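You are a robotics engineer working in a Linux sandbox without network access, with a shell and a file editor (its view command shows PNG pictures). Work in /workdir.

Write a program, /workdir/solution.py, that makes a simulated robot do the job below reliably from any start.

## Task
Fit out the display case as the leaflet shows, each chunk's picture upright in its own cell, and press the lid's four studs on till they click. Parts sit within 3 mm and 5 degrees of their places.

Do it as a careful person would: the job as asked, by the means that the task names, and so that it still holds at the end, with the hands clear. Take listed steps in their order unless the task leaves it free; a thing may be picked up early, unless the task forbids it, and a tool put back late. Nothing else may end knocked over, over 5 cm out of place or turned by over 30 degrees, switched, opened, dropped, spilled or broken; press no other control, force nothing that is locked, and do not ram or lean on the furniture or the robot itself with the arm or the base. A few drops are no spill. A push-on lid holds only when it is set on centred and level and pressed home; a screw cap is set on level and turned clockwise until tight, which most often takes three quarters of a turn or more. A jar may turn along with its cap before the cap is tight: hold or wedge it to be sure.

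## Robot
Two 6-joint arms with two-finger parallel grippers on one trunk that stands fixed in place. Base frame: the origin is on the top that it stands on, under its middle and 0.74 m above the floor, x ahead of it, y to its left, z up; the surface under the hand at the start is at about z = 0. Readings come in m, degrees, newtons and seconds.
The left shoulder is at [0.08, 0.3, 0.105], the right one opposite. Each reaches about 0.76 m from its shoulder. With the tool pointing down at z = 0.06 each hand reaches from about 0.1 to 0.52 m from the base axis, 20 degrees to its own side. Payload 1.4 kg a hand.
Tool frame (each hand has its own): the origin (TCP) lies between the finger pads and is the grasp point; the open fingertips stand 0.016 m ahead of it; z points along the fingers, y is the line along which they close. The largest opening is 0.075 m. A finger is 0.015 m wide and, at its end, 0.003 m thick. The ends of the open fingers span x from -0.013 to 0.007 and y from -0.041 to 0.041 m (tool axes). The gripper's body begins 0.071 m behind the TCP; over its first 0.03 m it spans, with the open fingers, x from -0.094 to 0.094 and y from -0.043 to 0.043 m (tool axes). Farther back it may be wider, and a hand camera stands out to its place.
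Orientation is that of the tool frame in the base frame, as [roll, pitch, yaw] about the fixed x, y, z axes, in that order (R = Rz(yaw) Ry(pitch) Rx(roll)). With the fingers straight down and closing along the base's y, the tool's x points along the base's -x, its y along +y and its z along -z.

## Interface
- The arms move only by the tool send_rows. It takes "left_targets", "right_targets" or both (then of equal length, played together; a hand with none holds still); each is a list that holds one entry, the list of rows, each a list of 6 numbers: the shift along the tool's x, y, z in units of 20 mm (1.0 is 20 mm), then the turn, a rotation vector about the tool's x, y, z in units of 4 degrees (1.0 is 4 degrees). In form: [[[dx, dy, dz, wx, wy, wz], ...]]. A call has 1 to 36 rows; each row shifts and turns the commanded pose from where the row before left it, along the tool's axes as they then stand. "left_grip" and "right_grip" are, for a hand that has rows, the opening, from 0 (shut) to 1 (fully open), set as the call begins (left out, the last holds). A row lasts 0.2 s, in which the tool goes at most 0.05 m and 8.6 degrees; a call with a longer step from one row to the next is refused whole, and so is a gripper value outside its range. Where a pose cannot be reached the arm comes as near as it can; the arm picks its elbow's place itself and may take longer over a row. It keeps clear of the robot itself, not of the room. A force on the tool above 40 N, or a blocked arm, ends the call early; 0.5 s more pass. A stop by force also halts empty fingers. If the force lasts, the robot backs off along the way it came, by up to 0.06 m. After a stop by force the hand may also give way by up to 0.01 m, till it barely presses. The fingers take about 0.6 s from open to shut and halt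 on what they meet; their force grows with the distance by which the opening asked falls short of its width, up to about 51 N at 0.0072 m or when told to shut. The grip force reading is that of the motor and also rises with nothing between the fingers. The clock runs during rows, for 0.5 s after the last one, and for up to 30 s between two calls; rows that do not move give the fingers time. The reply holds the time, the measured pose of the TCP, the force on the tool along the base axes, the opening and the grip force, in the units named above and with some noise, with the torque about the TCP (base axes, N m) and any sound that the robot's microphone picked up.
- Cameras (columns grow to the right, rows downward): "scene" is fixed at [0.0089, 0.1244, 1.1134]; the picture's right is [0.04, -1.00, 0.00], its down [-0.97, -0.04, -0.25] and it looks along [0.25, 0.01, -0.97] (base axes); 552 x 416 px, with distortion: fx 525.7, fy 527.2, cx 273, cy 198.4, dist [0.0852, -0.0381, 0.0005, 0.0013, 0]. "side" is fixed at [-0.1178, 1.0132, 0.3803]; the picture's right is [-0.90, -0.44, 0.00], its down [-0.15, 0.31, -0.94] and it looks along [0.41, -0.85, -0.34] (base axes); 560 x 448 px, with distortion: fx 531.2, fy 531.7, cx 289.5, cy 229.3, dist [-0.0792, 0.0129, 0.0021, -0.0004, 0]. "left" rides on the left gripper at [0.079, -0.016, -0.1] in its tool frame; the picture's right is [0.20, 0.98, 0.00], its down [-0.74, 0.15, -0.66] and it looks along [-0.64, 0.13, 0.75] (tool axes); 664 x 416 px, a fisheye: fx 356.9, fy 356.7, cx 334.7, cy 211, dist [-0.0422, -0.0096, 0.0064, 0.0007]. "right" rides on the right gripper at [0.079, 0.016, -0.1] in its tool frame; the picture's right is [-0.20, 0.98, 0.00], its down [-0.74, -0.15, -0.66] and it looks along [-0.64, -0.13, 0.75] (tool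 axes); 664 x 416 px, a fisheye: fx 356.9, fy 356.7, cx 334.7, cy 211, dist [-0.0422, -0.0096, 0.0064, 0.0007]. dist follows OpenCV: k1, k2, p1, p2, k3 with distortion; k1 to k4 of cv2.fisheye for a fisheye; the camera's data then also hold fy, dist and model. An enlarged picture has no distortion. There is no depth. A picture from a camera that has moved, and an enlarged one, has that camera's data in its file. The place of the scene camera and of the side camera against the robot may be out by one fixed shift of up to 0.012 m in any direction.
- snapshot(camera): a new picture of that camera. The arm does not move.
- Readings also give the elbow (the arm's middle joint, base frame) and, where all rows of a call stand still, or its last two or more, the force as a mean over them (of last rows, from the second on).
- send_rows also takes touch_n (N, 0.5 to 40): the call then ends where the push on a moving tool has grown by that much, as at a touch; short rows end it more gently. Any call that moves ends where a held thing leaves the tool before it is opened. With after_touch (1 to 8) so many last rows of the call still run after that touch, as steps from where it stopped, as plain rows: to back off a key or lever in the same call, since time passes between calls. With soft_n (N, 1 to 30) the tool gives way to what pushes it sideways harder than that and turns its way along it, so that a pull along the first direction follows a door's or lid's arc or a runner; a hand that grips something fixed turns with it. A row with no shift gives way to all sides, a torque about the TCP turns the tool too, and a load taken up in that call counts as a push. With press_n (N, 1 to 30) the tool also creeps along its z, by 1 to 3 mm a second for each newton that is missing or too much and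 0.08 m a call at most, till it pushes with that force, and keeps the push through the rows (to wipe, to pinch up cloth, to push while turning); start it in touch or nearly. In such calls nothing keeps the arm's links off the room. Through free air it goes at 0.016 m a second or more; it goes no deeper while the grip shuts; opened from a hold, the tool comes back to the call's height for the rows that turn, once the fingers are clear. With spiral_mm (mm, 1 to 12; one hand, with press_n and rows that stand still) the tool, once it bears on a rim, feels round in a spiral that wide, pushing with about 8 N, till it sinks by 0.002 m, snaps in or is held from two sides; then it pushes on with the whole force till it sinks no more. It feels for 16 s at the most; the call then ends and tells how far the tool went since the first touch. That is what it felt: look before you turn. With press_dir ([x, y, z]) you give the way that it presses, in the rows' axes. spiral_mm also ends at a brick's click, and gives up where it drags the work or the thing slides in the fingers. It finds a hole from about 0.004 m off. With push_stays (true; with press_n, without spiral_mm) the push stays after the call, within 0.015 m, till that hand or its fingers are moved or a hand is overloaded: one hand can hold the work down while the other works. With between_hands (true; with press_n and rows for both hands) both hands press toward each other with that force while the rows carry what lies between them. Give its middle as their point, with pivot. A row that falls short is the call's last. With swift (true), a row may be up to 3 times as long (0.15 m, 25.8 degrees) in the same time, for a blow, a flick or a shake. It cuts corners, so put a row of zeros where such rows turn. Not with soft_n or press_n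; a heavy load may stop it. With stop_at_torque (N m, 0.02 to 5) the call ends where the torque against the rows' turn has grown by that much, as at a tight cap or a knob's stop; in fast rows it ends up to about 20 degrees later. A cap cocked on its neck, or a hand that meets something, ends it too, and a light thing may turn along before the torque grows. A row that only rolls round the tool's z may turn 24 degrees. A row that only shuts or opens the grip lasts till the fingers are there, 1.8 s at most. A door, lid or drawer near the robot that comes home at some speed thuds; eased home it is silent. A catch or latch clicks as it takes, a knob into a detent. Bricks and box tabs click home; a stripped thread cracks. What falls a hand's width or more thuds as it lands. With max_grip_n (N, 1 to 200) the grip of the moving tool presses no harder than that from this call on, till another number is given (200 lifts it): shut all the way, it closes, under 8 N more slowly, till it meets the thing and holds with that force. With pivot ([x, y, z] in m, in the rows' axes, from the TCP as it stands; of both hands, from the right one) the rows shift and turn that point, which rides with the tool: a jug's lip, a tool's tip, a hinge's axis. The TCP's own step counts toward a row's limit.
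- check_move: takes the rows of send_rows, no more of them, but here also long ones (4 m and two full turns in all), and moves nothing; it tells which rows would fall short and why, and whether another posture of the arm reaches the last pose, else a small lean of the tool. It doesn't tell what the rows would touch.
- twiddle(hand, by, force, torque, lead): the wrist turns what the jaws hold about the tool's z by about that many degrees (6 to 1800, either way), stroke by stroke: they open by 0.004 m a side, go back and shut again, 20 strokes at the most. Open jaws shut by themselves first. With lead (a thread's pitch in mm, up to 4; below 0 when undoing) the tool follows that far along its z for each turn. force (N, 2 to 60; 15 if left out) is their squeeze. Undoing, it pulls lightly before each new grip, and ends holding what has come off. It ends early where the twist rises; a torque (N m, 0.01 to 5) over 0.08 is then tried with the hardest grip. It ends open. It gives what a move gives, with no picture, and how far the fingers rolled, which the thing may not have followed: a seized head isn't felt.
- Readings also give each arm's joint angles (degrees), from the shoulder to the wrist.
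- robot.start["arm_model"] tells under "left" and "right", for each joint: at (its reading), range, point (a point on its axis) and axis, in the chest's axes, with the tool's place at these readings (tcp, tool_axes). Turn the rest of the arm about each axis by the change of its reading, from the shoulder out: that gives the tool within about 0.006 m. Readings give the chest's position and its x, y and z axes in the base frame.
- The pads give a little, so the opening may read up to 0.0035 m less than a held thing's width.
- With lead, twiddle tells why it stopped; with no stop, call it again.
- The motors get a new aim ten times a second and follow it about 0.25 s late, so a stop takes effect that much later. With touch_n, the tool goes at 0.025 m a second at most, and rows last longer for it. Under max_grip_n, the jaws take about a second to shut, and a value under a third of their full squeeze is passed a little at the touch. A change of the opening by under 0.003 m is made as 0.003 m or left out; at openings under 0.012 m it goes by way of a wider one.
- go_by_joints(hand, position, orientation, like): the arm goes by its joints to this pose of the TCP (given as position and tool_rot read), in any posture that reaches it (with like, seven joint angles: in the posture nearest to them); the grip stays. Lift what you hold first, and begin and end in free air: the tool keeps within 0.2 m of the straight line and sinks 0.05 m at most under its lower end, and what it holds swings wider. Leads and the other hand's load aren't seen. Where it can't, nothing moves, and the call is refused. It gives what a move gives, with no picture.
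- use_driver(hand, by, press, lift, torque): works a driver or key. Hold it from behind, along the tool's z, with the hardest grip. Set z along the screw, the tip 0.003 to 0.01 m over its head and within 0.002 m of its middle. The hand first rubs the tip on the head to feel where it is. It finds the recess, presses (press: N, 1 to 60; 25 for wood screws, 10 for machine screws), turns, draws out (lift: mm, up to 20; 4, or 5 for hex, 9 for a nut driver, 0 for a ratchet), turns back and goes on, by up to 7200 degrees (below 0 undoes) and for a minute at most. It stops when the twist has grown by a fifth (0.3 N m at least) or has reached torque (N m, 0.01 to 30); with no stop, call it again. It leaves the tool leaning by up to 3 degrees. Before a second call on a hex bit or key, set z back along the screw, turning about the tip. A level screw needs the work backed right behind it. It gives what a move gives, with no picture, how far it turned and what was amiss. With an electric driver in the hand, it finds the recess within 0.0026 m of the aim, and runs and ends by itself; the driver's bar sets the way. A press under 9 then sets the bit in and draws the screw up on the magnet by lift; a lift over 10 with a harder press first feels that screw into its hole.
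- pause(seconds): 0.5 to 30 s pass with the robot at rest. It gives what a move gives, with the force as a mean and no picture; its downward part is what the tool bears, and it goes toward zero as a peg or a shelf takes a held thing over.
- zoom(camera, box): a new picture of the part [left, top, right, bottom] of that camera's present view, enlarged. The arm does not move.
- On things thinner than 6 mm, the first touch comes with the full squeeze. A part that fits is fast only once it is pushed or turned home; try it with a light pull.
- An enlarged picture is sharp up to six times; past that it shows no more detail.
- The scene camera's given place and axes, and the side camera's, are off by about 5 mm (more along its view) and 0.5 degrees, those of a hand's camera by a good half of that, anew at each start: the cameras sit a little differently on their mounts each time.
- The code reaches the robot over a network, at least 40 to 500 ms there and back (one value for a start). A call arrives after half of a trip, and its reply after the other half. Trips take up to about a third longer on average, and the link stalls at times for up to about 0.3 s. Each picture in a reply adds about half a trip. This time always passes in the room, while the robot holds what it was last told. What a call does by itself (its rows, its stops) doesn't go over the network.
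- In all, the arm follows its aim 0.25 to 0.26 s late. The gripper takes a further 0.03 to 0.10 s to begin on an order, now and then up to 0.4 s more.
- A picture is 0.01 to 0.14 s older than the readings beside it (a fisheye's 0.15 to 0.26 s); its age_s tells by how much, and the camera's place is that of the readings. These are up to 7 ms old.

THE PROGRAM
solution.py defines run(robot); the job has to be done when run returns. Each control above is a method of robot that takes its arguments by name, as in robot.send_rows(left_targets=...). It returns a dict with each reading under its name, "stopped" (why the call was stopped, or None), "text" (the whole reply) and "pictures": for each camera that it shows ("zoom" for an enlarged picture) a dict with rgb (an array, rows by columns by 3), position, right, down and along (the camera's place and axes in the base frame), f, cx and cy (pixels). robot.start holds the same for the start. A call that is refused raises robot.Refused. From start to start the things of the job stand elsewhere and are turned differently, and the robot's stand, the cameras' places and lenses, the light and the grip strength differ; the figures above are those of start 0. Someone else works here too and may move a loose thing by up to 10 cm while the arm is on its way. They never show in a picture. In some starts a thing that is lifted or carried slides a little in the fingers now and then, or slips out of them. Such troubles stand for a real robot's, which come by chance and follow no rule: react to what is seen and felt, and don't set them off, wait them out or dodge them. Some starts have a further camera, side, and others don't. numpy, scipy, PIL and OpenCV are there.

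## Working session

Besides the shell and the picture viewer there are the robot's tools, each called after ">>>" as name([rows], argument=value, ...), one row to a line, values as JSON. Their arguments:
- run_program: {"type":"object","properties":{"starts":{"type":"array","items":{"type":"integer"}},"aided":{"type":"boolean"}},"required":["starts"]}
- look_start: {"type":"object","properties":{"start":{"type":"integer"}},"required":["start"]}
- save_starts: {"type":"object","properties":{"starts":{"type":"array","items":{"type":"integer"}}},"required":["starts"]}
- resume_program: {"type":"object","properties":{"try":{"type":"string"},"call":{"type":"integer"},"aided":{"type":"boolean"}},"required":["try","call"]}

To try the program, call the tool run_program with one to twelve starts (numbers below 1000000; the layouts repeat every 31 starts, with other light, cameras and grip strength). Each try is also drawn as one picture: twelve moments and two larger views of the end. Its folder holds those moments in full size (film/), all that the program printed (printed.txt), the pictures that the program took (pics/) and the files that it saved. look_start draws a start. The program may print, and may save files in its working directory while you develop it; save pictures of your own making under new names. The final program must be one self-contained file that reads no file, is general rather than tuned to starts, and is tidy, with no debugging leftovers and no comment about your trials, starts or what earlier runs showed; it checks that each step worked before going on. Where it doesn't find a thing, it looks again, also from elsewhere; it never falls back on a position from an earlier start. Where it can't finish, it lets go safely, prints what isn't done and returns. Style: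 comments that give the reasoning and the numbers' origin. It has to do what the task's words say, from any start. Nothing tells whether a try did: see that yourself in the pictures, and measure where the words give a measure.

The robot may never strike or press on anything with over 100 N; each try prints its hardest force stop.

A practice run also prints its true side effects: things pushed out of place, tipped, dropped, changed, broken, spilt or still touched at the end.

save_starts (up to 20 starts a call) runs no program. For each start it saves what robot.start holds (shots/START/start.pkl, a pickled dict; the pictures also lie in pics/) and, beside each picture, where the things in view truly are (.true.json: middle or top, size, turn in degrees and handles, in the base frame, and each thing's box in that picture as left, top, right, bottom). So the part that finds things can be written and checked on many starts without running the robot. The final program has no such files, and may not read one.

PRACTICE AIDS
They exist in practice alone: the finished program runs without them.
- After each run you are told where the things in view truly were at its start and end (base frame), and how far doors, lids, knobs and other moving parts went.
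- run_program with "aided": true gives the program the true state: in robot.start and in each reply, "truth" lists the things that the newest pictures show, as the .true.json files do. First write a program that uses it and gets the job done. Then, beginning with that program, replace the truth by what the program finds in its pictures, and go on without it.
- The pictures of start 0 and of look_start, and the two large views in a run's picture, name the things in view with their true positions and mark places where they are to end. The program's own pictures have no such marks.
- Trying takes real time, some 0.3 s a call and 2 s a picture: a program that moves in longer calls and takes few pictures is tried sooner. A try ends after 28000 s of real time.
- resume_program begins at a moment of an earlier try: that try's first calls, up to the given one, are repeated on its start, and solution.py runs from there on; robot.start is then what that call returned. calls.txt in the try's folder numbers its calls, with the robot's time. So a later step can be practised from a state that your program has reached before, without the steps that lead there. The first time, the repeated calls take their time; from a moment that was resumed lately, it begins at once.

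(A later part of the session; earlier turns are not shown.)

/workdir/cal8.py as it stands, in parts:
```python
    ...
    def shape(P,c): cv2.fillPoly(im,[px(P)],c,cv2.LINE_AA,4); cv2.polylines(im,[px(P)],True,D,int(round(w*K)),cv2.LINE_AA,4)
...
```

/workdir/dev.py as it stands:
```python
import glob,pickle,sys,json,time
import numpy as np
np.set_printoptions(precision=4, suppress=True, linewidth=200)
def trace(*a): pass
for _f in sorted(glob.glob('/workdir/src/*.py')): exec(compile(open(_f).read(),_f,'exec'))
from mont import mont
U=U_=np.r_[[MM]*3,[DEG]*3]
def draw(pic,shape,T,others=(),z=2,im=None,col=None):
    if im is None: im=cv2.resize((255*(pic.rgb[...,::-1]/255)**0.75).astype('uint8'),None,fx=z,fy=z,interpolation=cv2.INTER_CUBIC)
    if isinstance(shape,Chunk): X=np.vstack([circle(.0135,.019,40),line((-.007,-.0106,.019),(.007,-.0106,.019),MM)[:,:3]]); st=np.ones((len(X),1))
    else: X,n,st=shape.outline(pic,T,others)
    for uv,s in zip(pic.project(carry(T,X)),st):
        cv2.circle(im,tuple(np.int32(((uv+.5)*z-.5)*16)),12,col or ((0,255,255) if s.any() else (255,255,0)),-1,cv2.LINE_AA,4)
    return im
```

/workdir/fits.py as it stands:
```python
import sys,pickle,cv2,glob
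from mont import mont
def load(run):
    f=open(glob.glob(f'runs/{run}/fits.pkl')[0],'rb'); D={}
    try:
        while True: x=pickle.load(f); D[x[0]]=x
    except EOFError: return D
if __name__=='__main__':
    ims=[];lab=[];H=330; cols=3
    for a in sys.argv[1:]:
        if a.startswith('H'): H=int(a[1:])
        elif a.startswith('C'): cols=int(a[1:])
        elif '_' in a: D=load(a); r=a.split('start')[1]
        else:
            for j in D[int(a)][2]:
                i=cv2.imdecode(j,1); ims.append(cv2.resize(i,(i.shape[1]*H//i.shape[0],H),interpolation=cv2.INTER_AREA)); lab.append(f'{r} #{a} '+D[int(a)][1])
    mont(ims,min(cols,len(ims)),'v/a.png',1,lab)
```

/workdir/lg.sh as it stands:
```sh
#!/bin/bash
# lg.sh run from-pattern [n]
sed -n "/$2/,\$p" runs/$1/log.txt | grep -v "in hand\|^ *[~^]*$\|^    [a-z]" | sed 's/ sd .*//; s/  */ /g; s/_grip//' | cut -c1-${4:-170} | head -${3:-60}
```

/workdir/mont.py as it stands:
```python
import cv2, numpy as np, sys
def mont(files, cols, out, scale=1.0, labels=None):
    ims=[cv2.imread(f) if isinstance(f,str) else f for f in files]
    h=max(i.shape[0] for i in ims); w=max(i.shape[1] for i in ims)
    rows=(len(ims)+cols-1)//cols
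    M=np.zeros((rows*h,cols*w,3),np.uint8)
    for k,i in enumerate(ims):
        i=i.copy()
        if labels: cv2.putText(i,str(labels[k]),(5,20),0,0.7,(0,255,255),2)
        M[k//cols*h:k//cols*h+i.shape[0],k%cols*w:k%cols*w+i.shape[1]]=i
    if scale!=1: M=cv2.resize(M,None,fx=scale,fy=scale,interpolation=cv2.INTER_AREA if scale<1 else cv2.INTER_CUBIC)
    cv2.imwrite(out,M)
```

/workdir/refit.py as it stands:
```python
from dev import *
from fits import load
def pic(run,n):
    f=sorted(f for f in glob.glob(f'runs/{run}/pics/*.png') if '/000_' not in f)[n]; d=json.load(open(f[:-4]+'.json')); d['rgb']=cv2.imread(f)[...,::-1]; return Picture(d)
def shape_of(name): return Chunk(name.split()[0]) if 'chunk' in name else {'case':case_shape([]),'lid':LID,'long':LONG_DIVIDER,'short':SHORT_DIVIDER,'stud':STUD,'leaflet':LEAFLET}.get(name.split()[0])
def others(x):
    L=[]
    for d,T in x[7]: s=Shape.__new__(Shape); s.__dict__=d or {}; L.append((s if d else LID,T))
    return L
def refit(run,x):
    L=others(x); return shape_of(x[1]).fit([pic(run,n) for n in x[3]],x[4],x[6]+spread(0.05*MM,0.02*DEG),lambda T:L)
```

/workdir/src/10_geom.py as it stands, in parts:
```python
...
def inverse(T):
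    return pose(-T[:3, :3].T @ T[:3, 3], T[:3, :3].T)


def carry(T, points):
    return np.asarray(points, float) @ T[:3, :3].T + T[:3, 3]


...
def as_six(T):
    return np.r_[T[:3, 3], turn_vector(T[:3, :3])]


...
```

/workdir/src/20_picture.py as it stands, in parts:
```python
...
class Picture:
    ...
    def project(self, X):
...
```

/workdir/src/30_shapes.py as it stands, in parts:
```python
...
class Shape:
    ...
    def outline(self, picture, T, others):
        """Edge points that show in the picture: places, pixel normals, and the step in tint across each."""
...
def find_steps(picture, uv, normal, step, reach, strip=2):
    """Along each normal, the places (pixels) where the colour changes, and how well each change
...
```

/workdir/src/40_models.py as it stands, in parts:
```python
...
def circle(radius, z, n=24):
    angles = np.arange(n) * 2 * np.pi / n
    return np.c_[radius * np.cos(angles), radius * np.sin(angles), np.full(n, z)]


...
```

```bash
cd /workdir && ./lg.sh 018_start7 "plan" 90 | tail -n +10 | head -40; echo ------; ./lg.sh 018_start1 "plan" 95 230 | tail -n +10
```

```text
 84 35 send r 10 {} [ 554. -174.7 95.5] F [0.62, -0.03, -3.19] gap 0.0213 
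 92 36 send r 24 {} [338.2 166.3 107.1] F [0.06, -0.11, -2.59] gap 0.0213 
 94 37 fit#42 case right 1 share 0.67 n 204 d [-6.95 3.12 4.96 0.1 1.23 -0.35]
 94 37 fit#43 lid right 1 share 0.82 n 115 d [-0.56 0.37 -0.55 0.81 0.69 -0.3 ]
 99 38 send r 15 {} [341.9 179.3 82.3] F [-0.3, -0.8, -3.0] gap 0.0213 
 100 39 fit#44 case right 1 share 0.52 n 158 d [-0.68 -2.9 2.16 -0.13 0.69 0.63]
 100 39 fit#45 case right 1 share 0.49 n 150 d [-0.37 -2.94 2.15 -0.07 0.76 0.77]
 101 39 fit#46 case right 1 share 0.09 n 5 d [-51.31 -4.31 1.06 0.04 -0.13 -3.32]
 101 39 fit#47 case right 1 share 0.08 n 48 d [ 6.52 -5.44 0.06 0.01 -0.01 0.36]
 101 39 fit#48 case right 1 share 0.35 n 119 d [-8.72 1.87 1.07 -0.11 -0.12 2.08]
 101 39 fit#49 case right 1 share 0.24 n 91 d [-2.02 3.5 1.19 -0.22 -0.07 2. ]
 102 39 fit#50 case right 1 share 0.18 n 58 d [-8.09 -5.64 -0.23 -0.01 0.04 -0.15]
 102 39 fit#51 case right 1 share 0.30 n 40 d [-5.82 40.05 0.3 -0.05 -0.06 -3.45]
 105 40 fit#52 case scene 1 share 0.72 n 142 d [-0.84 -5.46 0.13 0.04 0.01 1.35]
 106 40 fit#53 case scene 1 share 0.39 n 104 d [-1.68 -6.76 0.08 0.03 0.01 1.18]
 106 40 fit#54 case scene 1 share 0.15 n 46 d [ 2.94 -4.6 0.15 0.01 0. -0.83]
 106 40 fit#55 case scene 1 share 0.00 n 0 d [0. 0. 0. 0. 0. 0.]
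 106 40 fit#56 case scene 1 share 0.08 n 14 d [ 0.63 -0.91 -0.04 -0. -0.01 -1.02]
 106 40 fit#57 case scene 1 share 0.12 n 20 d [-5.61 0.07 0.32 0. -0.03 0.68]
 115 41 send r 19 {} [ 309.3 -335. 159.9] F [1.56, 4.52, -0.8] gap 0.0213 
 123 42 send l 23 {'left': 1.0} [401. 343.2 182.3] F [-1.23, 0.56, -0.68] gap 0.0749 
 124 43 fit#58 case left 1 share 0.23 n 64 d [-2.64 0.61 -0.31 0.05 -0.01 1.24]
 124 43 fit#59 case left 1 share 0.84 n 137 d [-3.26 -3.66 -1.24 0.11 -0.41 1.52]
 124 43 fit#60 case left 1 share 0.36 n 141 d [-0.22 -0.95 -0.45 -0.22 0.01 -0.52]
 124 43 fit#61 case left 1 share 0.16 n 72 d [-5.44 -1.58 -2.49 -0.55 -0.03 2.92]
 124 43 fit#62 case left 1 share 0.07 n 11 d [-1.99 -6.21 -0.17 0.04 -0.03 -1.23]
 124 43 fit#63 case left 1 share 0.05 n 5 d [ 0.28 -2.41 -0.01 -0.02 -0. 0.74]
 135 44 send l 31 {'left': 1.0} [255.1 130.8 178.9] F [0.13, -0.27, 0.04] gap 0.0749 
 137 45 fit#64 case left 1 share 0.83 n 378 d [-1.54 0.06 -1.78 0.28 -0.4 1.74]
 137 45 fit#65 case left 1 share 0.34 n 226 d [ 0.26 -0.4 -0.8 -0.21 -0.11 -0.15]
 137 45 SETBACK#1 the case was not where it had been @ install slot_in line_up see_both sight
 143 46 send l 20 {} [308.5 339.7 179.7] F [-0.07, 0.16, 0.95] gap 0.0749 
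 149 47 send r 19 {} [357.3 154.3 81. ] F [-1.96, -3.48, -3.45] gap 0.0213 
 149 47 SETBACK#2 the right arm was held up @ install bring travel follow
 149 47 SETBACK#3 out of reach @ back_off move straight
 149 47 SETBACK#4 out of reach @ back_off move straight
 149 47 SETBACK#5 out of reach @ back_off move straight
 149 47 SETBACK#6 out of reach @ back_off move straight
 149 47 SETBACK#7 out of reach @ back_off move straight
 149 47 SETBACK#8 out of reach @ back_off move straight
------
 73 32 send r 10 {} [522.9 -99.7 96.7] F [0.15, -0.07, -3.36] gap 0.0211 
 77 33 send r 16 {} [319.7 158.8 110.3] F [-1.58, -1.66, -3.34] gap 0.0211 
 78 34 fit#28 case right 1 share 0.65 n 183 d [ 4.34 -2.4 6.9 -0.31 -1.2 0.21]
 78 34 fit#29 lid right 1 share 0.87 n 149 d [-0.99 -0.45 -0.66 -0.03 -0.12 -1.42]
 82 35 send r 15 {} [317.1 171.8 84.1] F [-1.3, -1.5, -4.0] gap 0.0211 
 83 36 fit#30 case right 1 share 0.69 n 193 d [ 1.22 0.27 2.87 0. -0.45 0.08]
 83 36 fit#31 lid right 1 share 0.81 n 143 d [-0.02 0.01 0. 0. -0.24 -0.06]
 83 36 line up [ 1.19 0.48 16.59 -0.02 -0.22 0.26] 1.5305354203342947
 87 37 send r 14 {} [318.1 169.1 83. ] F [-0.7, -0.6, -3.6] gap 0.0211 
 88 38 fit#32 case right 1 share 0.67 n 187 d [ 0.61 -0.94 2.49 -0.12 -0.3 -0. ]
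 88 38 fit#33 lid right 1 share 0.81 n 145 d [-0.05 0.02 0.01 0.01 -0.01 -0.01]
 88 38 line up [-1.88 0.57 14.86 0.31 0.77 0.09] 2.010435772480806
 91 39 send r 14 {} [318.6 170.9 84.7] F [2.2, 2.4, -2.0] gap 0.0211 
 92 40 fit#34 case right 1 share 0.68 n 189 d [ 0.83 -0.13 2. -0.03 -0.3 0.02]
 92 40 fit#35 lid right 1 share 0.79 n 141 d [ 0.04 -0.01 -0.01 -0.01 -0.03 -0. ]
 92 40 line up [ 0.24 -0.52 16.04 -0.07 -0.03 -0.04] 0.6083797229850252
 94 41 send r 4 {} [317.7 170. 82.2] F [2.12, 3.66, -1.6] gap 0.0211 
 110 42 send r 33 {'press_n': 5} [317.8 172. 68. ] F [-1.1, -2.86, 1.51] gap 0.0211 
 111 43 fit#36 case right 1 share 0.66 n 181 d [ 1.05 1.3 -0.46 0.19 -0.11 0.1 ]
 111 43 fit#37 lid right 1 share 0.84 n 152 d [-0.26 0.17 0.09 0.42 0.77 0.16]
 111 43 after wiggle [ 1.37 -0.93 1.32 -0. -0.16 0.04]
 117 44 send r 6 {'press_n': 12} [317.5 172. 67.5] F [1.2, -1.18, 9.8] gap 0.0211 
 121 45 send r 5 {'right': 0.36} [319.2 173. 67.7] F [1.15, -1.33, 8.23] gap 0.0271 
 123 46 send r 7 {} [319.9 169.8 103.9] F [0.32, 0.18, -0.58] gap 0.0271 
 124 47 fit#38 case right 1 share 0.76 n 219 d [-0.8 -2.27 0.84 -0.16 -0.08 -0.24]
 124 47 fit#39 lid right 1 share 0.90 n 208 d [ 0.67 -0.68 -2.79 -1.1 0.44 -0.08]
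 124 47 LEFT lid [ 3.4 -2.2 -1.8 -1.3 -0.1 0. ] max 3.7 TRUE [ 0.9 -1.1 12.5] yaw 0 tilt 0
 124 47 plan stud 1 at [ 0.36 0.43 -0. ] cost 0.00 direct 0.00 left tilt 0 None
 128 48 send r 20 {} [ 310.6 -339.8 172.6] F [-0.24, 0.68, 0.84] gap 0.0271 
 132 49 send l 27 {'left': 0.43} [361.8 430.6 103.2] F [-1.36, -0.57, -0.36] gap 0.0324 
 133 50 fit#40 stud 1 left 1 share 1.00 n 66 d [-1.7 -6.33 -5.1 -1.36 1.56 10.74]
 134 51 send l 8 {} [358.3 426. 38.2] F [0.02, 0.45, 0.6] gap 0.0324 
 135 52 fit#41 stud 1 left 1 share 0.98 n 65 d [ 4.83 1.7 1.44 -0.56 1.4 0.02]
 136 53 send l 6 {} [363.4 424.7 18.1] F [-0.61, -0.54, 0.37] gap 0.0324 
 137 54 send l 4 {} [362.9 425.4 18.2] F [-0.41, -0.12, -0.08] gap 0.0324 
 137 54 at grasp [-0.52 -0.03 0.61 -0.11 0.26 -0.06]
 139 55 send l 5 {'left': 0.0} [362.7 425.6 18.2] F [-0.55, -0.2, 0.12] gap 0.0149 
 142 56 send l 11 {} [363.3 425.7 90.4] F [0.4, -0.5, -0.1] gap 0.0 stopped in row 8 (left hand): the held thing left the tool; the commanded pose is now the measured one stopped in row 8 (left hand): the held thing left the tool;
 142 56 SETBACK#1 the left arm was held up @ install fetch take move follow
 144 57 send l 14 {} [260.1 159.7 164.6] F [-0.42, 0.43, 0.47] gap 0.0 
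 144 58 fit#42 stud 1 scene 1 share 1.00 n 66 d [ 0.11 -0.45 -0.33 -0.01 -0.02 0.17]
 144 58 fit#43 stud 1 scene 1 share 0.01 n 0 d [-0.09 -0.56 0. 0. -0. -0. ]
 145 58 plan stud 1 at [ 0.37 0.42 -0. ] cost 0.00 direct 0.00 left tilt 0 None
 147 59 send l 14 {'left': 0.43} [364.1 423.2 105.8] F [-1.55, -0.24, -0.62] gap 0.0319 
 147 60 fit#44 stud 1 left 1 share 0.97 n 64 d [ 0.77 -0.03 -4.56 -0.33 0.92 -2.91]
 149 61 send l 8 {} [363.3 424. 39.8] F [0.21, -0.29, 0.65] gap 0.0319 
 150 62 fit#45 stud 1 left 1 share 0.97 n 64 d [ 4.27 0.02 -3.02 -0.46 1.32 0.24]
 151 63 send l 6 {} [365.6 425.6 16.8] F [-0.43, -0.21, 0.47] gap 0.0319 
 151 64 send l 4 {} [365.9 424.8 15.9] F [0.27, 0.15, 0.04] gap 0.0319 
 151 64 at grasp [-1.16 -0.35 0.87 0.04 0.13 0.25]
 153 65 send l 5 {'left': 0.0} [365.4 424.6 15.6] F [0.85, 0.8, -0.09] gap 0.0149 
 157 66 send l 11 {} [366.5 422.8 103.1] F [-0.86, -0.23, -1.09] gap 0.0149 
 163 67 send l 17 {} [243.9 295. 107.4] F [0.85, 0.14, 0.13] gap 0.0149 
 164 68 fit#46 case left 1 share 0.77 n 208 d [-1.56 -1.69 -4.67 0.08 0.74 0.47]
 164 68 fit#47 stud 1 left 1 share 1.00 n 26 d [ 1.61 -0.96 -0.57 -0.22 0.18 -0.8 ]
 169 69 send l 16 {} [239.5 289.9 68.1] F [-0.4, 0.5, -0.6] gap 0.0149 
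 170 70 fit#48 case left 1 share 0.73 n 186 d [ 0.57 -2.7 -0.77 -0.13 0.4 0.07]
 170 70 fit#49 stud 1 left 1 share 1.00 n 20 d [ 0.52 -0.28 -0.65 -0.39 0. -0.62]
 170 70 line up [-1.41 3.76 13.36 0.17 -0.34 -0.32] 3.8083315471612726
 174 71 send l 14 {} [243.3 291.8 68. ] F [-0.2, -0.1, 0.0] gap 0.0149 
 175 72 fit#50 case left 1 share 0.77 n 192 d [ 0.15 -1.03 -0.36 -0.26 0.31 -0.03]
 175 72 fit#51 stud 1 left 1 share 0.86 n 18 d [ 0.06 -0.03 -0.09 -0.3 -0.04 -0.34]
 175 72 line up [-0.06 0.1 13.89 -0.14 -0.11 -0.3 ] 0.17567556113934346
 179 74 send l 4 {} [244.2 291.3 63.8] F [0.41, 0.26, 1.03] gap 0.0149 
 235 75 send l 10 {'press_n': 30, 'spiral_mm': 3} [244.3 292.3 58.6] F [0.7, 0.26, 8.31] gap 0.0149 the left tool went since the first touch: [-0.0003, 0.0002, 0.0]
 235 75 keys ['stopped', 'text', 'clock', 'the left tool went since the first touch', 'chest position', 'chest axes', 'truth', 'pictures'] [ 0.21 -1.91 4.42 -0.76 1.43 -0.04]
 237 77 fit#52 case left 1 share 0.79 n 191 d [ 1.79 -1.08 -1.6 -0.01 -0.05 0.07]
 237 77 fit#53 stud 1 left 1 share 0.87 n 21 d [ 0.02 0.13 0.03 -0.07 -0.01 0.02]
 237 77 after [-1.34 -1.26 5.12 -0.72 1.57 -0.16]
 242 78 send l 5 {'left': 0.28} [243.6 294.6 57.7] F [0.8, -0.83, 1.8] gap 0.0209 
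 245 79 send l 7 {} [242.6 297.6 97.9] F [-0.23, -0.06, -0.63] gap 0.0209 
 246 80 fit#54 case left 1 share 0.76 n 197 d [-0.97 1.31 0.52 -0.08 0.21 0.13]
 246 80 fit#55 stud 1 left 1 share 0.84 n 55 d [-2.86 0.04 0.53 3.42 -1.77 -0.34]
 246 80 LEFT stud 1 [-0.6 -1. 4.3 1.4 -1. -1. ] max 4.5 TRUE [ 72. 68.6 -30.5] yaw 15 tilt 0
 246 80 plan stud 2 at [ 0.47 0.25 -0. ] cost 0.04 direct 0.04 left tilt 0 None
 248 81 send l 11 {'left': 0.43} [456.6 253.8 102.4] F [-1.86, 0.24, -0.71] gap 0.0317 
 249 82 fit#56 stud 2 left 1 share 0.88 n 58 d [ -2.23 2.08 -3.19 0.19 0.87 -10.89]
 250 83 send l 8 {} [457.5 254.9 38.9] F [0.3, -0.48, 0.77] gap 0.0317 
 251 84 fit#57 stud 2 left 1 share 0.88 n 58 d [ 1.74 2.94 -2.31 -0.06 0.54 -6.71]
 252 85 send l 6 {} [457.8 257. 15.6] F [-1.85, -0.33, 0.24] gap 0.0317 
 253 86 send l 4 {} [459.3 254.9 17.3] F [-2.28, -0.2, -0.4] gap 0.0317 
 253 86 at grasp [-1.81 -0.05 -0.61 0.03 0.4 0.26]
 254 87 send l 5 {'left': 0.0} [459. 254.1 17.2] F [0.72, 0.11, 0.15] gap 0.0146 
 258 88 send l 11 {} [459.4 253.8 100.9] F [0.09, 0.13, -0.84] gap 0.0146 
 268 89 send l 36 {} [283.2 33.1 103.4] F [-0.6, -1.1, -1.5] gap 0.0146 
 270 90 send l 4 {} [273.4 25.2 101.8] F [0.69, -1.22, 0.41] gap 0.0146 
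```

```bash
cd /workdir && ./lg.sh 018_start1 "plan stud 2" 62 260 | tail -n +13
```

```text
 271 91 fit#58 case left 1 share 0.22 n 53 d [ 3.39 4.78 -0.02 0.16 0.02 -0.2 ]
 271 91 fit#59 case left 1 share 0.34 n 85 d [ 3.95 7.52 0.1 0.01 -0.04 0.91]
 272 91 fit#60 case left 1 share 0.12 n 7 d [-15.59 4.73 -0.4 -0.07 -0.04 -2.55]
 272 91 fit#61 case left 1 share 0.15 n 45 d [ 4.8 31.97 1.92 0.52 -0.26 2.64]
 272 91 fit#62 case left 1 share 0.05 n 5 d [-16.02 -8.67 -0.21 0.03 -0.08 0.62]
 272 91 fit#63 case left 1 share 0.00 n 0 d [-0.66 0.47 -0.02 -0. -0. -0.1 ]
 273 91 fit#64 case left 1 share 0.02 n 4 d [4.78 2.77 0. 0.01 0.03 1.15]
 276 92 fit#65 case scene 1 share 0.89 n 336 d [-0.5 0.8 0.76 -0.02 -0.01 -2.08]
 276 92 fit#66 case scene 1 share 0.00 n 0 d [0. 0. 0. 0. 0. 0.]
 276 92 SETBACK#2 the case was not where it had been @ install bring see_both sight
 279 93 send l 4 {} [271.1 25.4 99.3] F [0.83, -1.06, 0.13] gap 0.0146 
 280 94 fit#67 case left 1 share 0.27 n 65 d [ 4.14 3.9 -0.13 0.27 -0.18 0.4 ]
 280 94 fit#68 case left 1 share 0.35 n 89 d [ 4.19 7.09 -0.04 0.01 0.01 0.58]
 280 94 fit#69 case left 1 share 0.14 n 8 d [-14.55 3.6 -0.37 -0.06 -0.04 -2.82]
 281 94 fit#70 case left 1 share 0.17 n 49 d [ 7.08 30.16 1.19 0.32 -0.14 -0.59]
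 281 94 fit#71 case left 1 share 0.03 n 4 d [-4.16 -5.96 -0.16 0.05 -0.01 -0.93]
 281 94 fit#72 case left 1 share 0.00 n 0 d [-0.06 0.05 -0. -0. -0. -0. ]
 281 94 fit#73 case left 1 share 0.02 n 3 d [-2.74 -4.03 0.11 -0.04 -0.01 -0.88]
 285 95 fit#74 case scene 1 share 0.90 n 342 d [ 0.51 0.1 0.46 -0.02 -0.02 -2.06]
 285 95 fit#75 case scene 1 share 0.29 n 2 d [-1.07 -0.53 0.02 0. 0. 0.57]
 285 95 SETBACK#3 the case was not where it had been @ install bring see_both sight
 296 96 send l 29 {} [188.8 -25.7 102.8] F [0.03, 0.74, -0.35] gap 0.0146 
 297 97 fit#76 stud 2 left 1 share 0.85 n 22 d [-0.04 -0.43 -0.44 0.1 -0.01 -1.22]
 301 98 send l 11 {} [187.2 -24.6 20.8] F [1.31, 0.59, 10.69] gap 0.0146 
 302 99 send l 5 {'left': 0.43} [187.4 -23.8 18.4] F [0.02, 0.66, 4.78] gap 0.0317 
 303 100 send l 9 {} [188.7 -25. 99.5] F [-0.27, -0.26, -1.11] gap 0.0317 
 304 100 plan stud 2 at [ 0.19 -0.03 0. ] cost 0.00 direct 0.00 left tilt 0 None
 305 101 send l 6 {'left': 0.43} [189.6 -26.3 103. ] F [-0.71, 1.8, -0.83] gap 0.0317 
 305 102 fit#77 stud 2 left 1 share 1.00 n 66 d [-4.08 -0.28 1.15 -0.19 0.15 2.46]
 307 103 send l 8 {} [187.7 -18.4 39.7] F [-0.54, 0.16, 0.75] gap 0.0317 
 307 104 fit#78 stud 2 left 1 share 0.98 n 65 d [ 2.55 3.22 0.76 0.02 -0.01 -0.9 ]
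 309 105 send l 6 {} [190.3 -23.2 19.1] F [1.32, -1.18, 8.59] gap 0.0317 
 310 106 send l 4 {} [190.3 -23.1 18.7] F [1.22, 0.18, 10.22] gap 0.0317 
 310 106 at grasp [-0.29 1.78 -1.93 0.54 -0.25 -0.06]
 311 107 send l 5 {'left': 0.0} [188.7 -16.3 18.9] F [2.4, 0.82, 10.87] gap 0.0149 
 315 108 send l 11 {} [190.5 -18.2 97.5] F [-0.28, 0.54, -0.86] gap 0.0144 
 323 109 send l 27 {} [273.4 28.2 100.5] F [-0.72, 0.56, -1.0] gap 0.0144 
 324 110 fit#79 case left 1 share 0.37 n 95 d [ 3.26 6.58 0.36 0.08 -0.1 0.62]
 325 110 fit#80 case left 1 share 0.38 n 97 d [ 3.31 6.78 -0.05 -0.14 0.13 0.76]
 325 110 fit#81 case left 1 share 0.14 n 7 d [-15.07 4.13 -0.34 -0.06 -0.03 -3.01]
 325 110 fit#82 case left 1 share 0.18 n 50 d [ 6.54 29.82 1.75 0.48 -0.24 2.53]
 326 110 fit#83 case left 1 share 0.07 n 6 d [-30.56 -12.7 -0.45 0.09 -0.11 1.31]
 326 110 fit#84 case left 1 share 0.00 n 0 d [-0.21 0.41 -0.01 -0. -0. 0.02]
 326 110 fit#85 case left 1 share 0.03 n 5 d [ 5.59 3.3 0.17 -0.04 0.02 1.17]
 329 111 fit#86 case scene 1 share 0.92 n 351 d [ 0.07 0.05 0.58 -0.02 -0.01 -2.25]
 329 111 fit#87 case scene 1 share 0.00 n 0 d [0. 0. 0. 0. 0. 0.]
 329 111 SETBACK#4 the case was not where it had been @ install bring see_both sight
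 332 112 send l 4 {} [273.1 28.1 99.6] F [0.5, -1.8, 0.02] gap 0.0144 
 333 113 fit#88 case left 1 share 0.36 n 92 d [ 3.35 7. 0.18 0.15 -0.09 0.67]
 333 113 fit#89 case left 1 share 0.37 n 93 d [ 3.38 7.18 -0.22 -0.08 0.14 0.8 ]
```

```bash
cd /workdir && grep -n "press_n\|SETBACK\|stopped\|  f \|keys\|after\|LEFT" runs/018_start1/log.txt | tail -n +12 | sed 's/  */ /g' | cut -c1-250; python fits.py 018_start1 59 53 55 65 H416 C2
```

```text
154: 285 95 SETBACK#3 the case was not where it had been @ install bring see_both sight
181: 329 111 SETBACK#4 the case was not where it had been @ install bring see_both sight
192: 337 114 SETBACK#5 the case was not where it had been @ install bring see_both sight
225: 386 137 send r 8 {'press_n': 3} [265.2 28.1 68.3] F [-0.2, -0.04, 2.43] gap 0.0149 
227: 392 138 send r 8 {'press_n': 8} [265.8 27.6 68. ] F [-0.57, 1.1, 8.58] gap 0.0149 
229: 397 139 send r 8 {'press_n': 15} [266. 27.2 67. ] F [-2.15, 1.08, 14.43] gap 0.0149 
231: 404 140 send r 8 {'press_n': 22} [266.1 27.2 66. ] F [-3.82, 0.24, 21.19] gap 0.0149 
233: 412 141 send r 8 {'press_n': 30} [265.5 24.9 59.3] F [-5.61, -0.27, 26.8] gap 0.0149 
235: 412 141 keys ['stopped', 'text', 'clock', 'chest position', 'chest axes', 'truth', 'pictures'] [-3.4 2.51 -1.66 -0.7 1.21 0.2 ]
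247: 427 145 SETBACK#6 the case was not where it had been @ install click_on see_both sight
259: 448 153 send r 8 {'press_n': 3} [266.8 27. 67.2] F [-0.56, -0.31, 2.54] gap 0.0149 
261: 453 154 send r 8 {'press_n': 8} [267. 26.6 66.7] F [-0.86, 0.7, 8.66] gap 0.0149 
263: 458 155 send r 8 {'press_n': 15} [267.1 26.3 65.8] F [-2.2, 1.3, 14.71] gap 0.0149 
265: 464 156 send r 8 {'press_n': 22} [267.3 26.3 65. ] F [-4.12, 0.51, 21.15] gap 0.0149 
267: 471 157 send r 8 {'press_n': 30} [266.6 24. 58.1] F [-5.7, -0.05, 26.85] gap 0.0149 
269: 471 157 keys ['stopped', 'text', 'clock', 'chest position', 'chest axes', 'truth', 'pictures'] [-3.55 2.79 -2.88 -0.41 1.56 0.35]
280: 480 160 SETBACK#7 the case was not where it had been @ install click_on see_both sight
313: 538 183 send r 8 {'press_n': 3} [266.8 29.2 64.8] F [0.13, 0.42, 2.57] gap 0.0149 
315: 546 184 send r 8 {'press_n': 8} [267.7 28.9 64.4] F [-0.65, 0.3, 7.67] gap 0.0149 
317: 553 185 send r 8 {'press_n': 15} [267.6 28.8 63.4] F [-1.93, 0.75, 14.42] gap 0.0149 
319: 562 186 send r 8 {'press_n': 22} [267.2 28.3 61.4] F [-3.49, 0.94, 20.99] gap 0.0149 heard: snap
321: 569 187 send r 8 {'press_n': 30} [266.3 26.6 55.2] F [-5.31, 0.11, 26.96] gap 0.0149 
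323: 569 187 keys ['stopped', 'text', 'clock', 'chest position', 'chest axes', 'truth', 'pictures'] [-2.46 1.84 -6.48 -0.43 1.01 0.33]
334: 579 190 SETBACK#8 the case was not where it had been @ install click_on see_both sight
347: 603 194 SETBACK#9 the case was not where it had been @ install bring see_both sight
351: 649 197 send r 11 {} [245.5 -47.4 63. ] F [-0.4, -1.9, 6.8] gap 0.0149 stopped in row 9 (right hand): the force on the tool passed its limit at 60 N (the readings are from after the stop); the commanded pose is now the measured one stops so far:
352: 649 197 SETBACK#10 the right arm was held up @ set_aside put_down move follow
368: 672 201 SETBACK#11 the case was not where it had been @ install bring see_both sight
```

View /workdir/v/a.png

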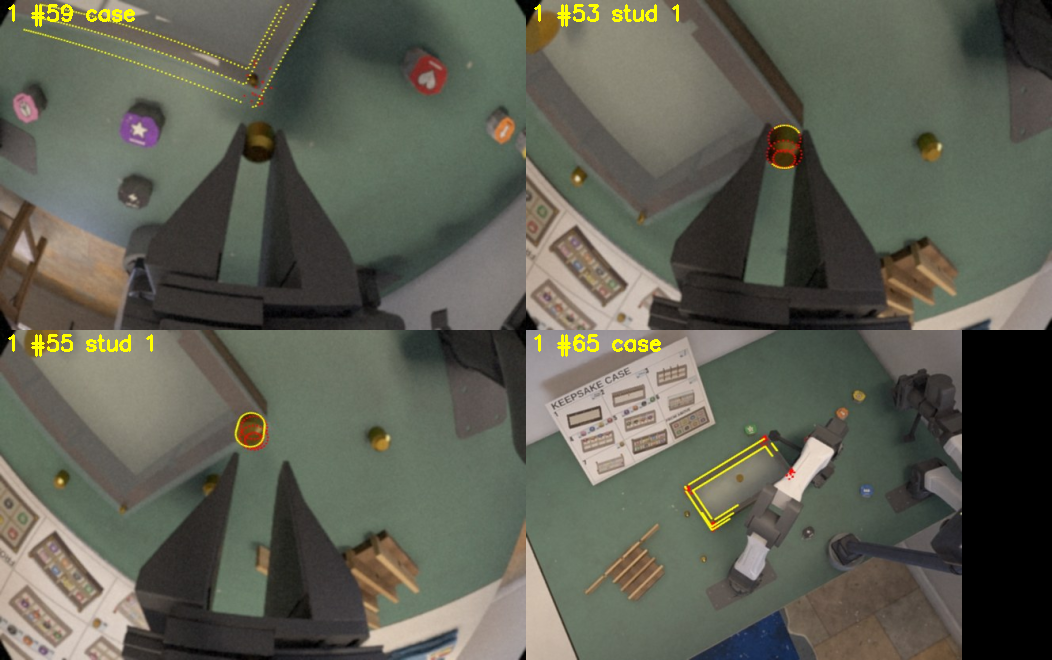

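```bash
cd /workdir && sed -n '215,234p;305,322p' runs/018_start1/log.txt | grep -v "send\|in hand" | sed 's/ sd .*//; s/  */ /g' | cut -c1-150; python - <<'E'
import cv2,glob,numpy as np
f=sorted(glob.glob('/workdir/runs/018_start1/pics/*zoom.png'))
import json
L=[x for x in f if json.load(open(x[:-4]+'.json'))['position'][2]<.5]
print(L)
ims=[cv2.resize(cv2.imread(x),(330,330)) for x in L[:8]]
cv2.imwrite('/workdir/v/a.png',(255*(np.vstack([np.hstack(ims[0::2]),np.hstack(ims[1::2])])/255)**.7).astype('uint8'))
E
```

```text
 373 132 fit#102 case right 1 share 0.68 n 413 d [ 0.46 -0.12 0.19 -0.07 0.06 -0.03]
 373 132 fit#103 stud 2 right 1 share 0.75 n 13 d [-0.02 -0.08 -0.03 0.03 -0.01 0.12]
 373 132 line up [-1.02 0.12 12.96 0.28 0.21 0.17] 0.9656403647877176
 378 134 fit#104 case right 1 share 0.69 n 417 d [ 1.11 0.86 0.1 -0.03 0.08 0.15]
 378 134 fit#105 stud 2 right 1 share 0.79 n 14 d [-0.03 -0.02 0.07 -0. 0.01 0.1 ]
 378 134 line up [-0.3 0.15 13.16 -0.08 0.03 0.18] 0.3605261376784241
 386 137 f 3 [-0.3 1.04 7.23 -0.02 0.06 0.2 ]
 392 138 f 8 [-1.13 0.73 6.96 -0.32 0.37 0.22]
 397 139 f 15 [-1.6 0.69 5.96 -0.65 0.52 0.34]
 404 140 f 22 [-1.68 0.61 4.96 -0.7 0.61 0.35]
 412 141 f 30 [-3.4 2.51 -1.66 -0.7 1.21 0.2 ]
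 525 178 line up [ 0.57 0.02 13.13 0.4 0.01 0.79] 0.6450806231382
 530 180 fit#137 case right 1 share 0.68 n 412 d [ 0.15 0.06 0.06 -0.03 0.05 0.01]
 530 180 fit#138 stud 2 right 1 share 0.75 n 14 d [ 0.49 0.09 -0.68 0.19 -0.26 0.3 ]
 530 180 line up [-0.36 0.13 13.48 -0.05 -0.05 0.16] 0.4145070215459401
 538 183 f 3 [-0.22 -0.03 3.04 -0.05 -0.05 0.16]
 546 184 f 8 [-1.1 -0.66 2.66 -0.25 0.29 0.19]
 553 185 f 15 [-1.22 -0.63 1.66 -0.54 0.59 0.31]
 562 186 f 22 [-1.4 -0.08 -0.36 -0.76 0.57 0.41]
 569 187 f 30 [-2.46 1.84 -6.48 -0.43 1.01 0.33]
['/workdir/runs/018_start1/pics/089_zoom.png', '/workdir/runs/018_start1/pics/093_zoom.png', '/workdir/runs/018_start1/pics/160_zoom.png', '/workdir/runs/018_start1/pics/168_zoom.png', '/workdir/runs/018_start1/pics/177_zoom.png', '/workdir/runs/018_start1/pics/185_zoom.png', '/workdir/runs/018_start1/pics/210_zoom.png', '/workdir/runs/018_start1/pics/218_zoom.png']
```

View /workdir/v/a.png

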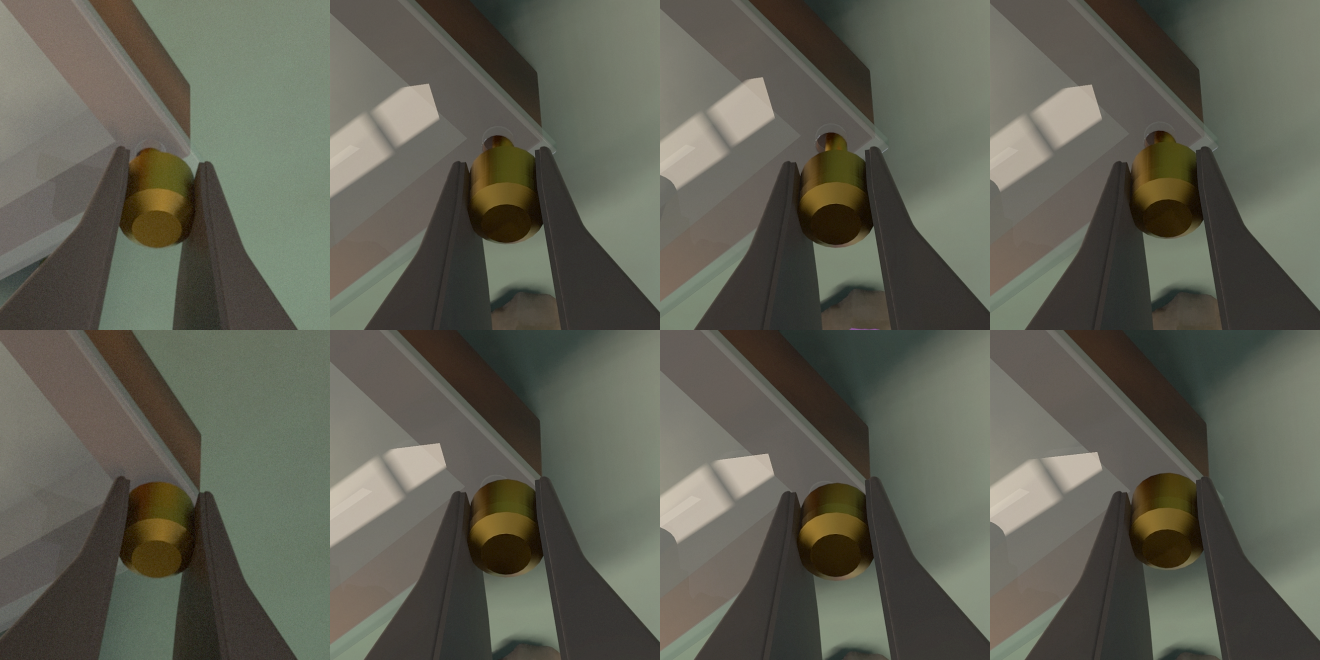

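```bash
cd /workdir && export OMP_NUM_THREADS=1 && cat > why.py <<'E'
# why.py run n.. : found (green) / unfound (red) edge points of a refit
from refit import *
import dev
def why(run,n,L,re=True):
    x=L[n]; sh=shape_of(x[1]); f=refit(run,x); p=pic(run,x[3][-1]); T=f.T
    X,nm,st=sh.outline(p,T,others(x)); uv=p.project(carry(T,X)); o,w=find_steps(p,uv,nm,st,5)
    im=np.ascontiguousarray((255*(p.rgb[...,::-1]/255)**0.75).astype('uint8'))
    for a,b,oo,ww in zip(uv,nm,o,w):
        k=(ww*np.exp(-oo**2/8)).argmax(); ok=ww[k]>.25
        cv2.circle(im,tuple(np.int32((a+ok*oo[k]*b)*16)),14,(0,255,0) if ok and abs(oo[k])<1.2 else (0,255,255) if ok else (0,0,255),-1,cv2.LINE_AA,4)
    print(run,n,'%.2f'%f.share,int(f.count),(as_six(inverse(x[4])@f.T)/U).round(1))
    return cv2.resize(im,(664,416)) if im.shape[0]!=416 else im
if __name__=='__main__':
    ims=[]
    for a in sys.argv[1:]:
        if 'start' in a: run=a; L=load(a)
        else: ims.append(why(run,int(a),L))
    if len(ims)%2: ims.append(ims[0]*0)
    cv2.imwrite('v/a.png',np.vstack([np.hstack(ims[k:k+2]) for k in range(0,len(ims),2)]))
E
python why.py 018_start7 44 018_start1 34 104 50
```

```text
018_start7 44 0.52 159 [-0.7 -2.9  2.2 -0.1  0.7  0.6]
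018_start1 34 0.68 189 [ 0.8 -0.1  2.  -0.  -0.3  0. ]
018_start1 104 0.69 417 [ 1.1  0.9  0.1 -0.   0.1  0.1]
018_start1 50 0.77 192 [ 0.1 -1.  -0.4 -0.3  0.3 -0. ]
```

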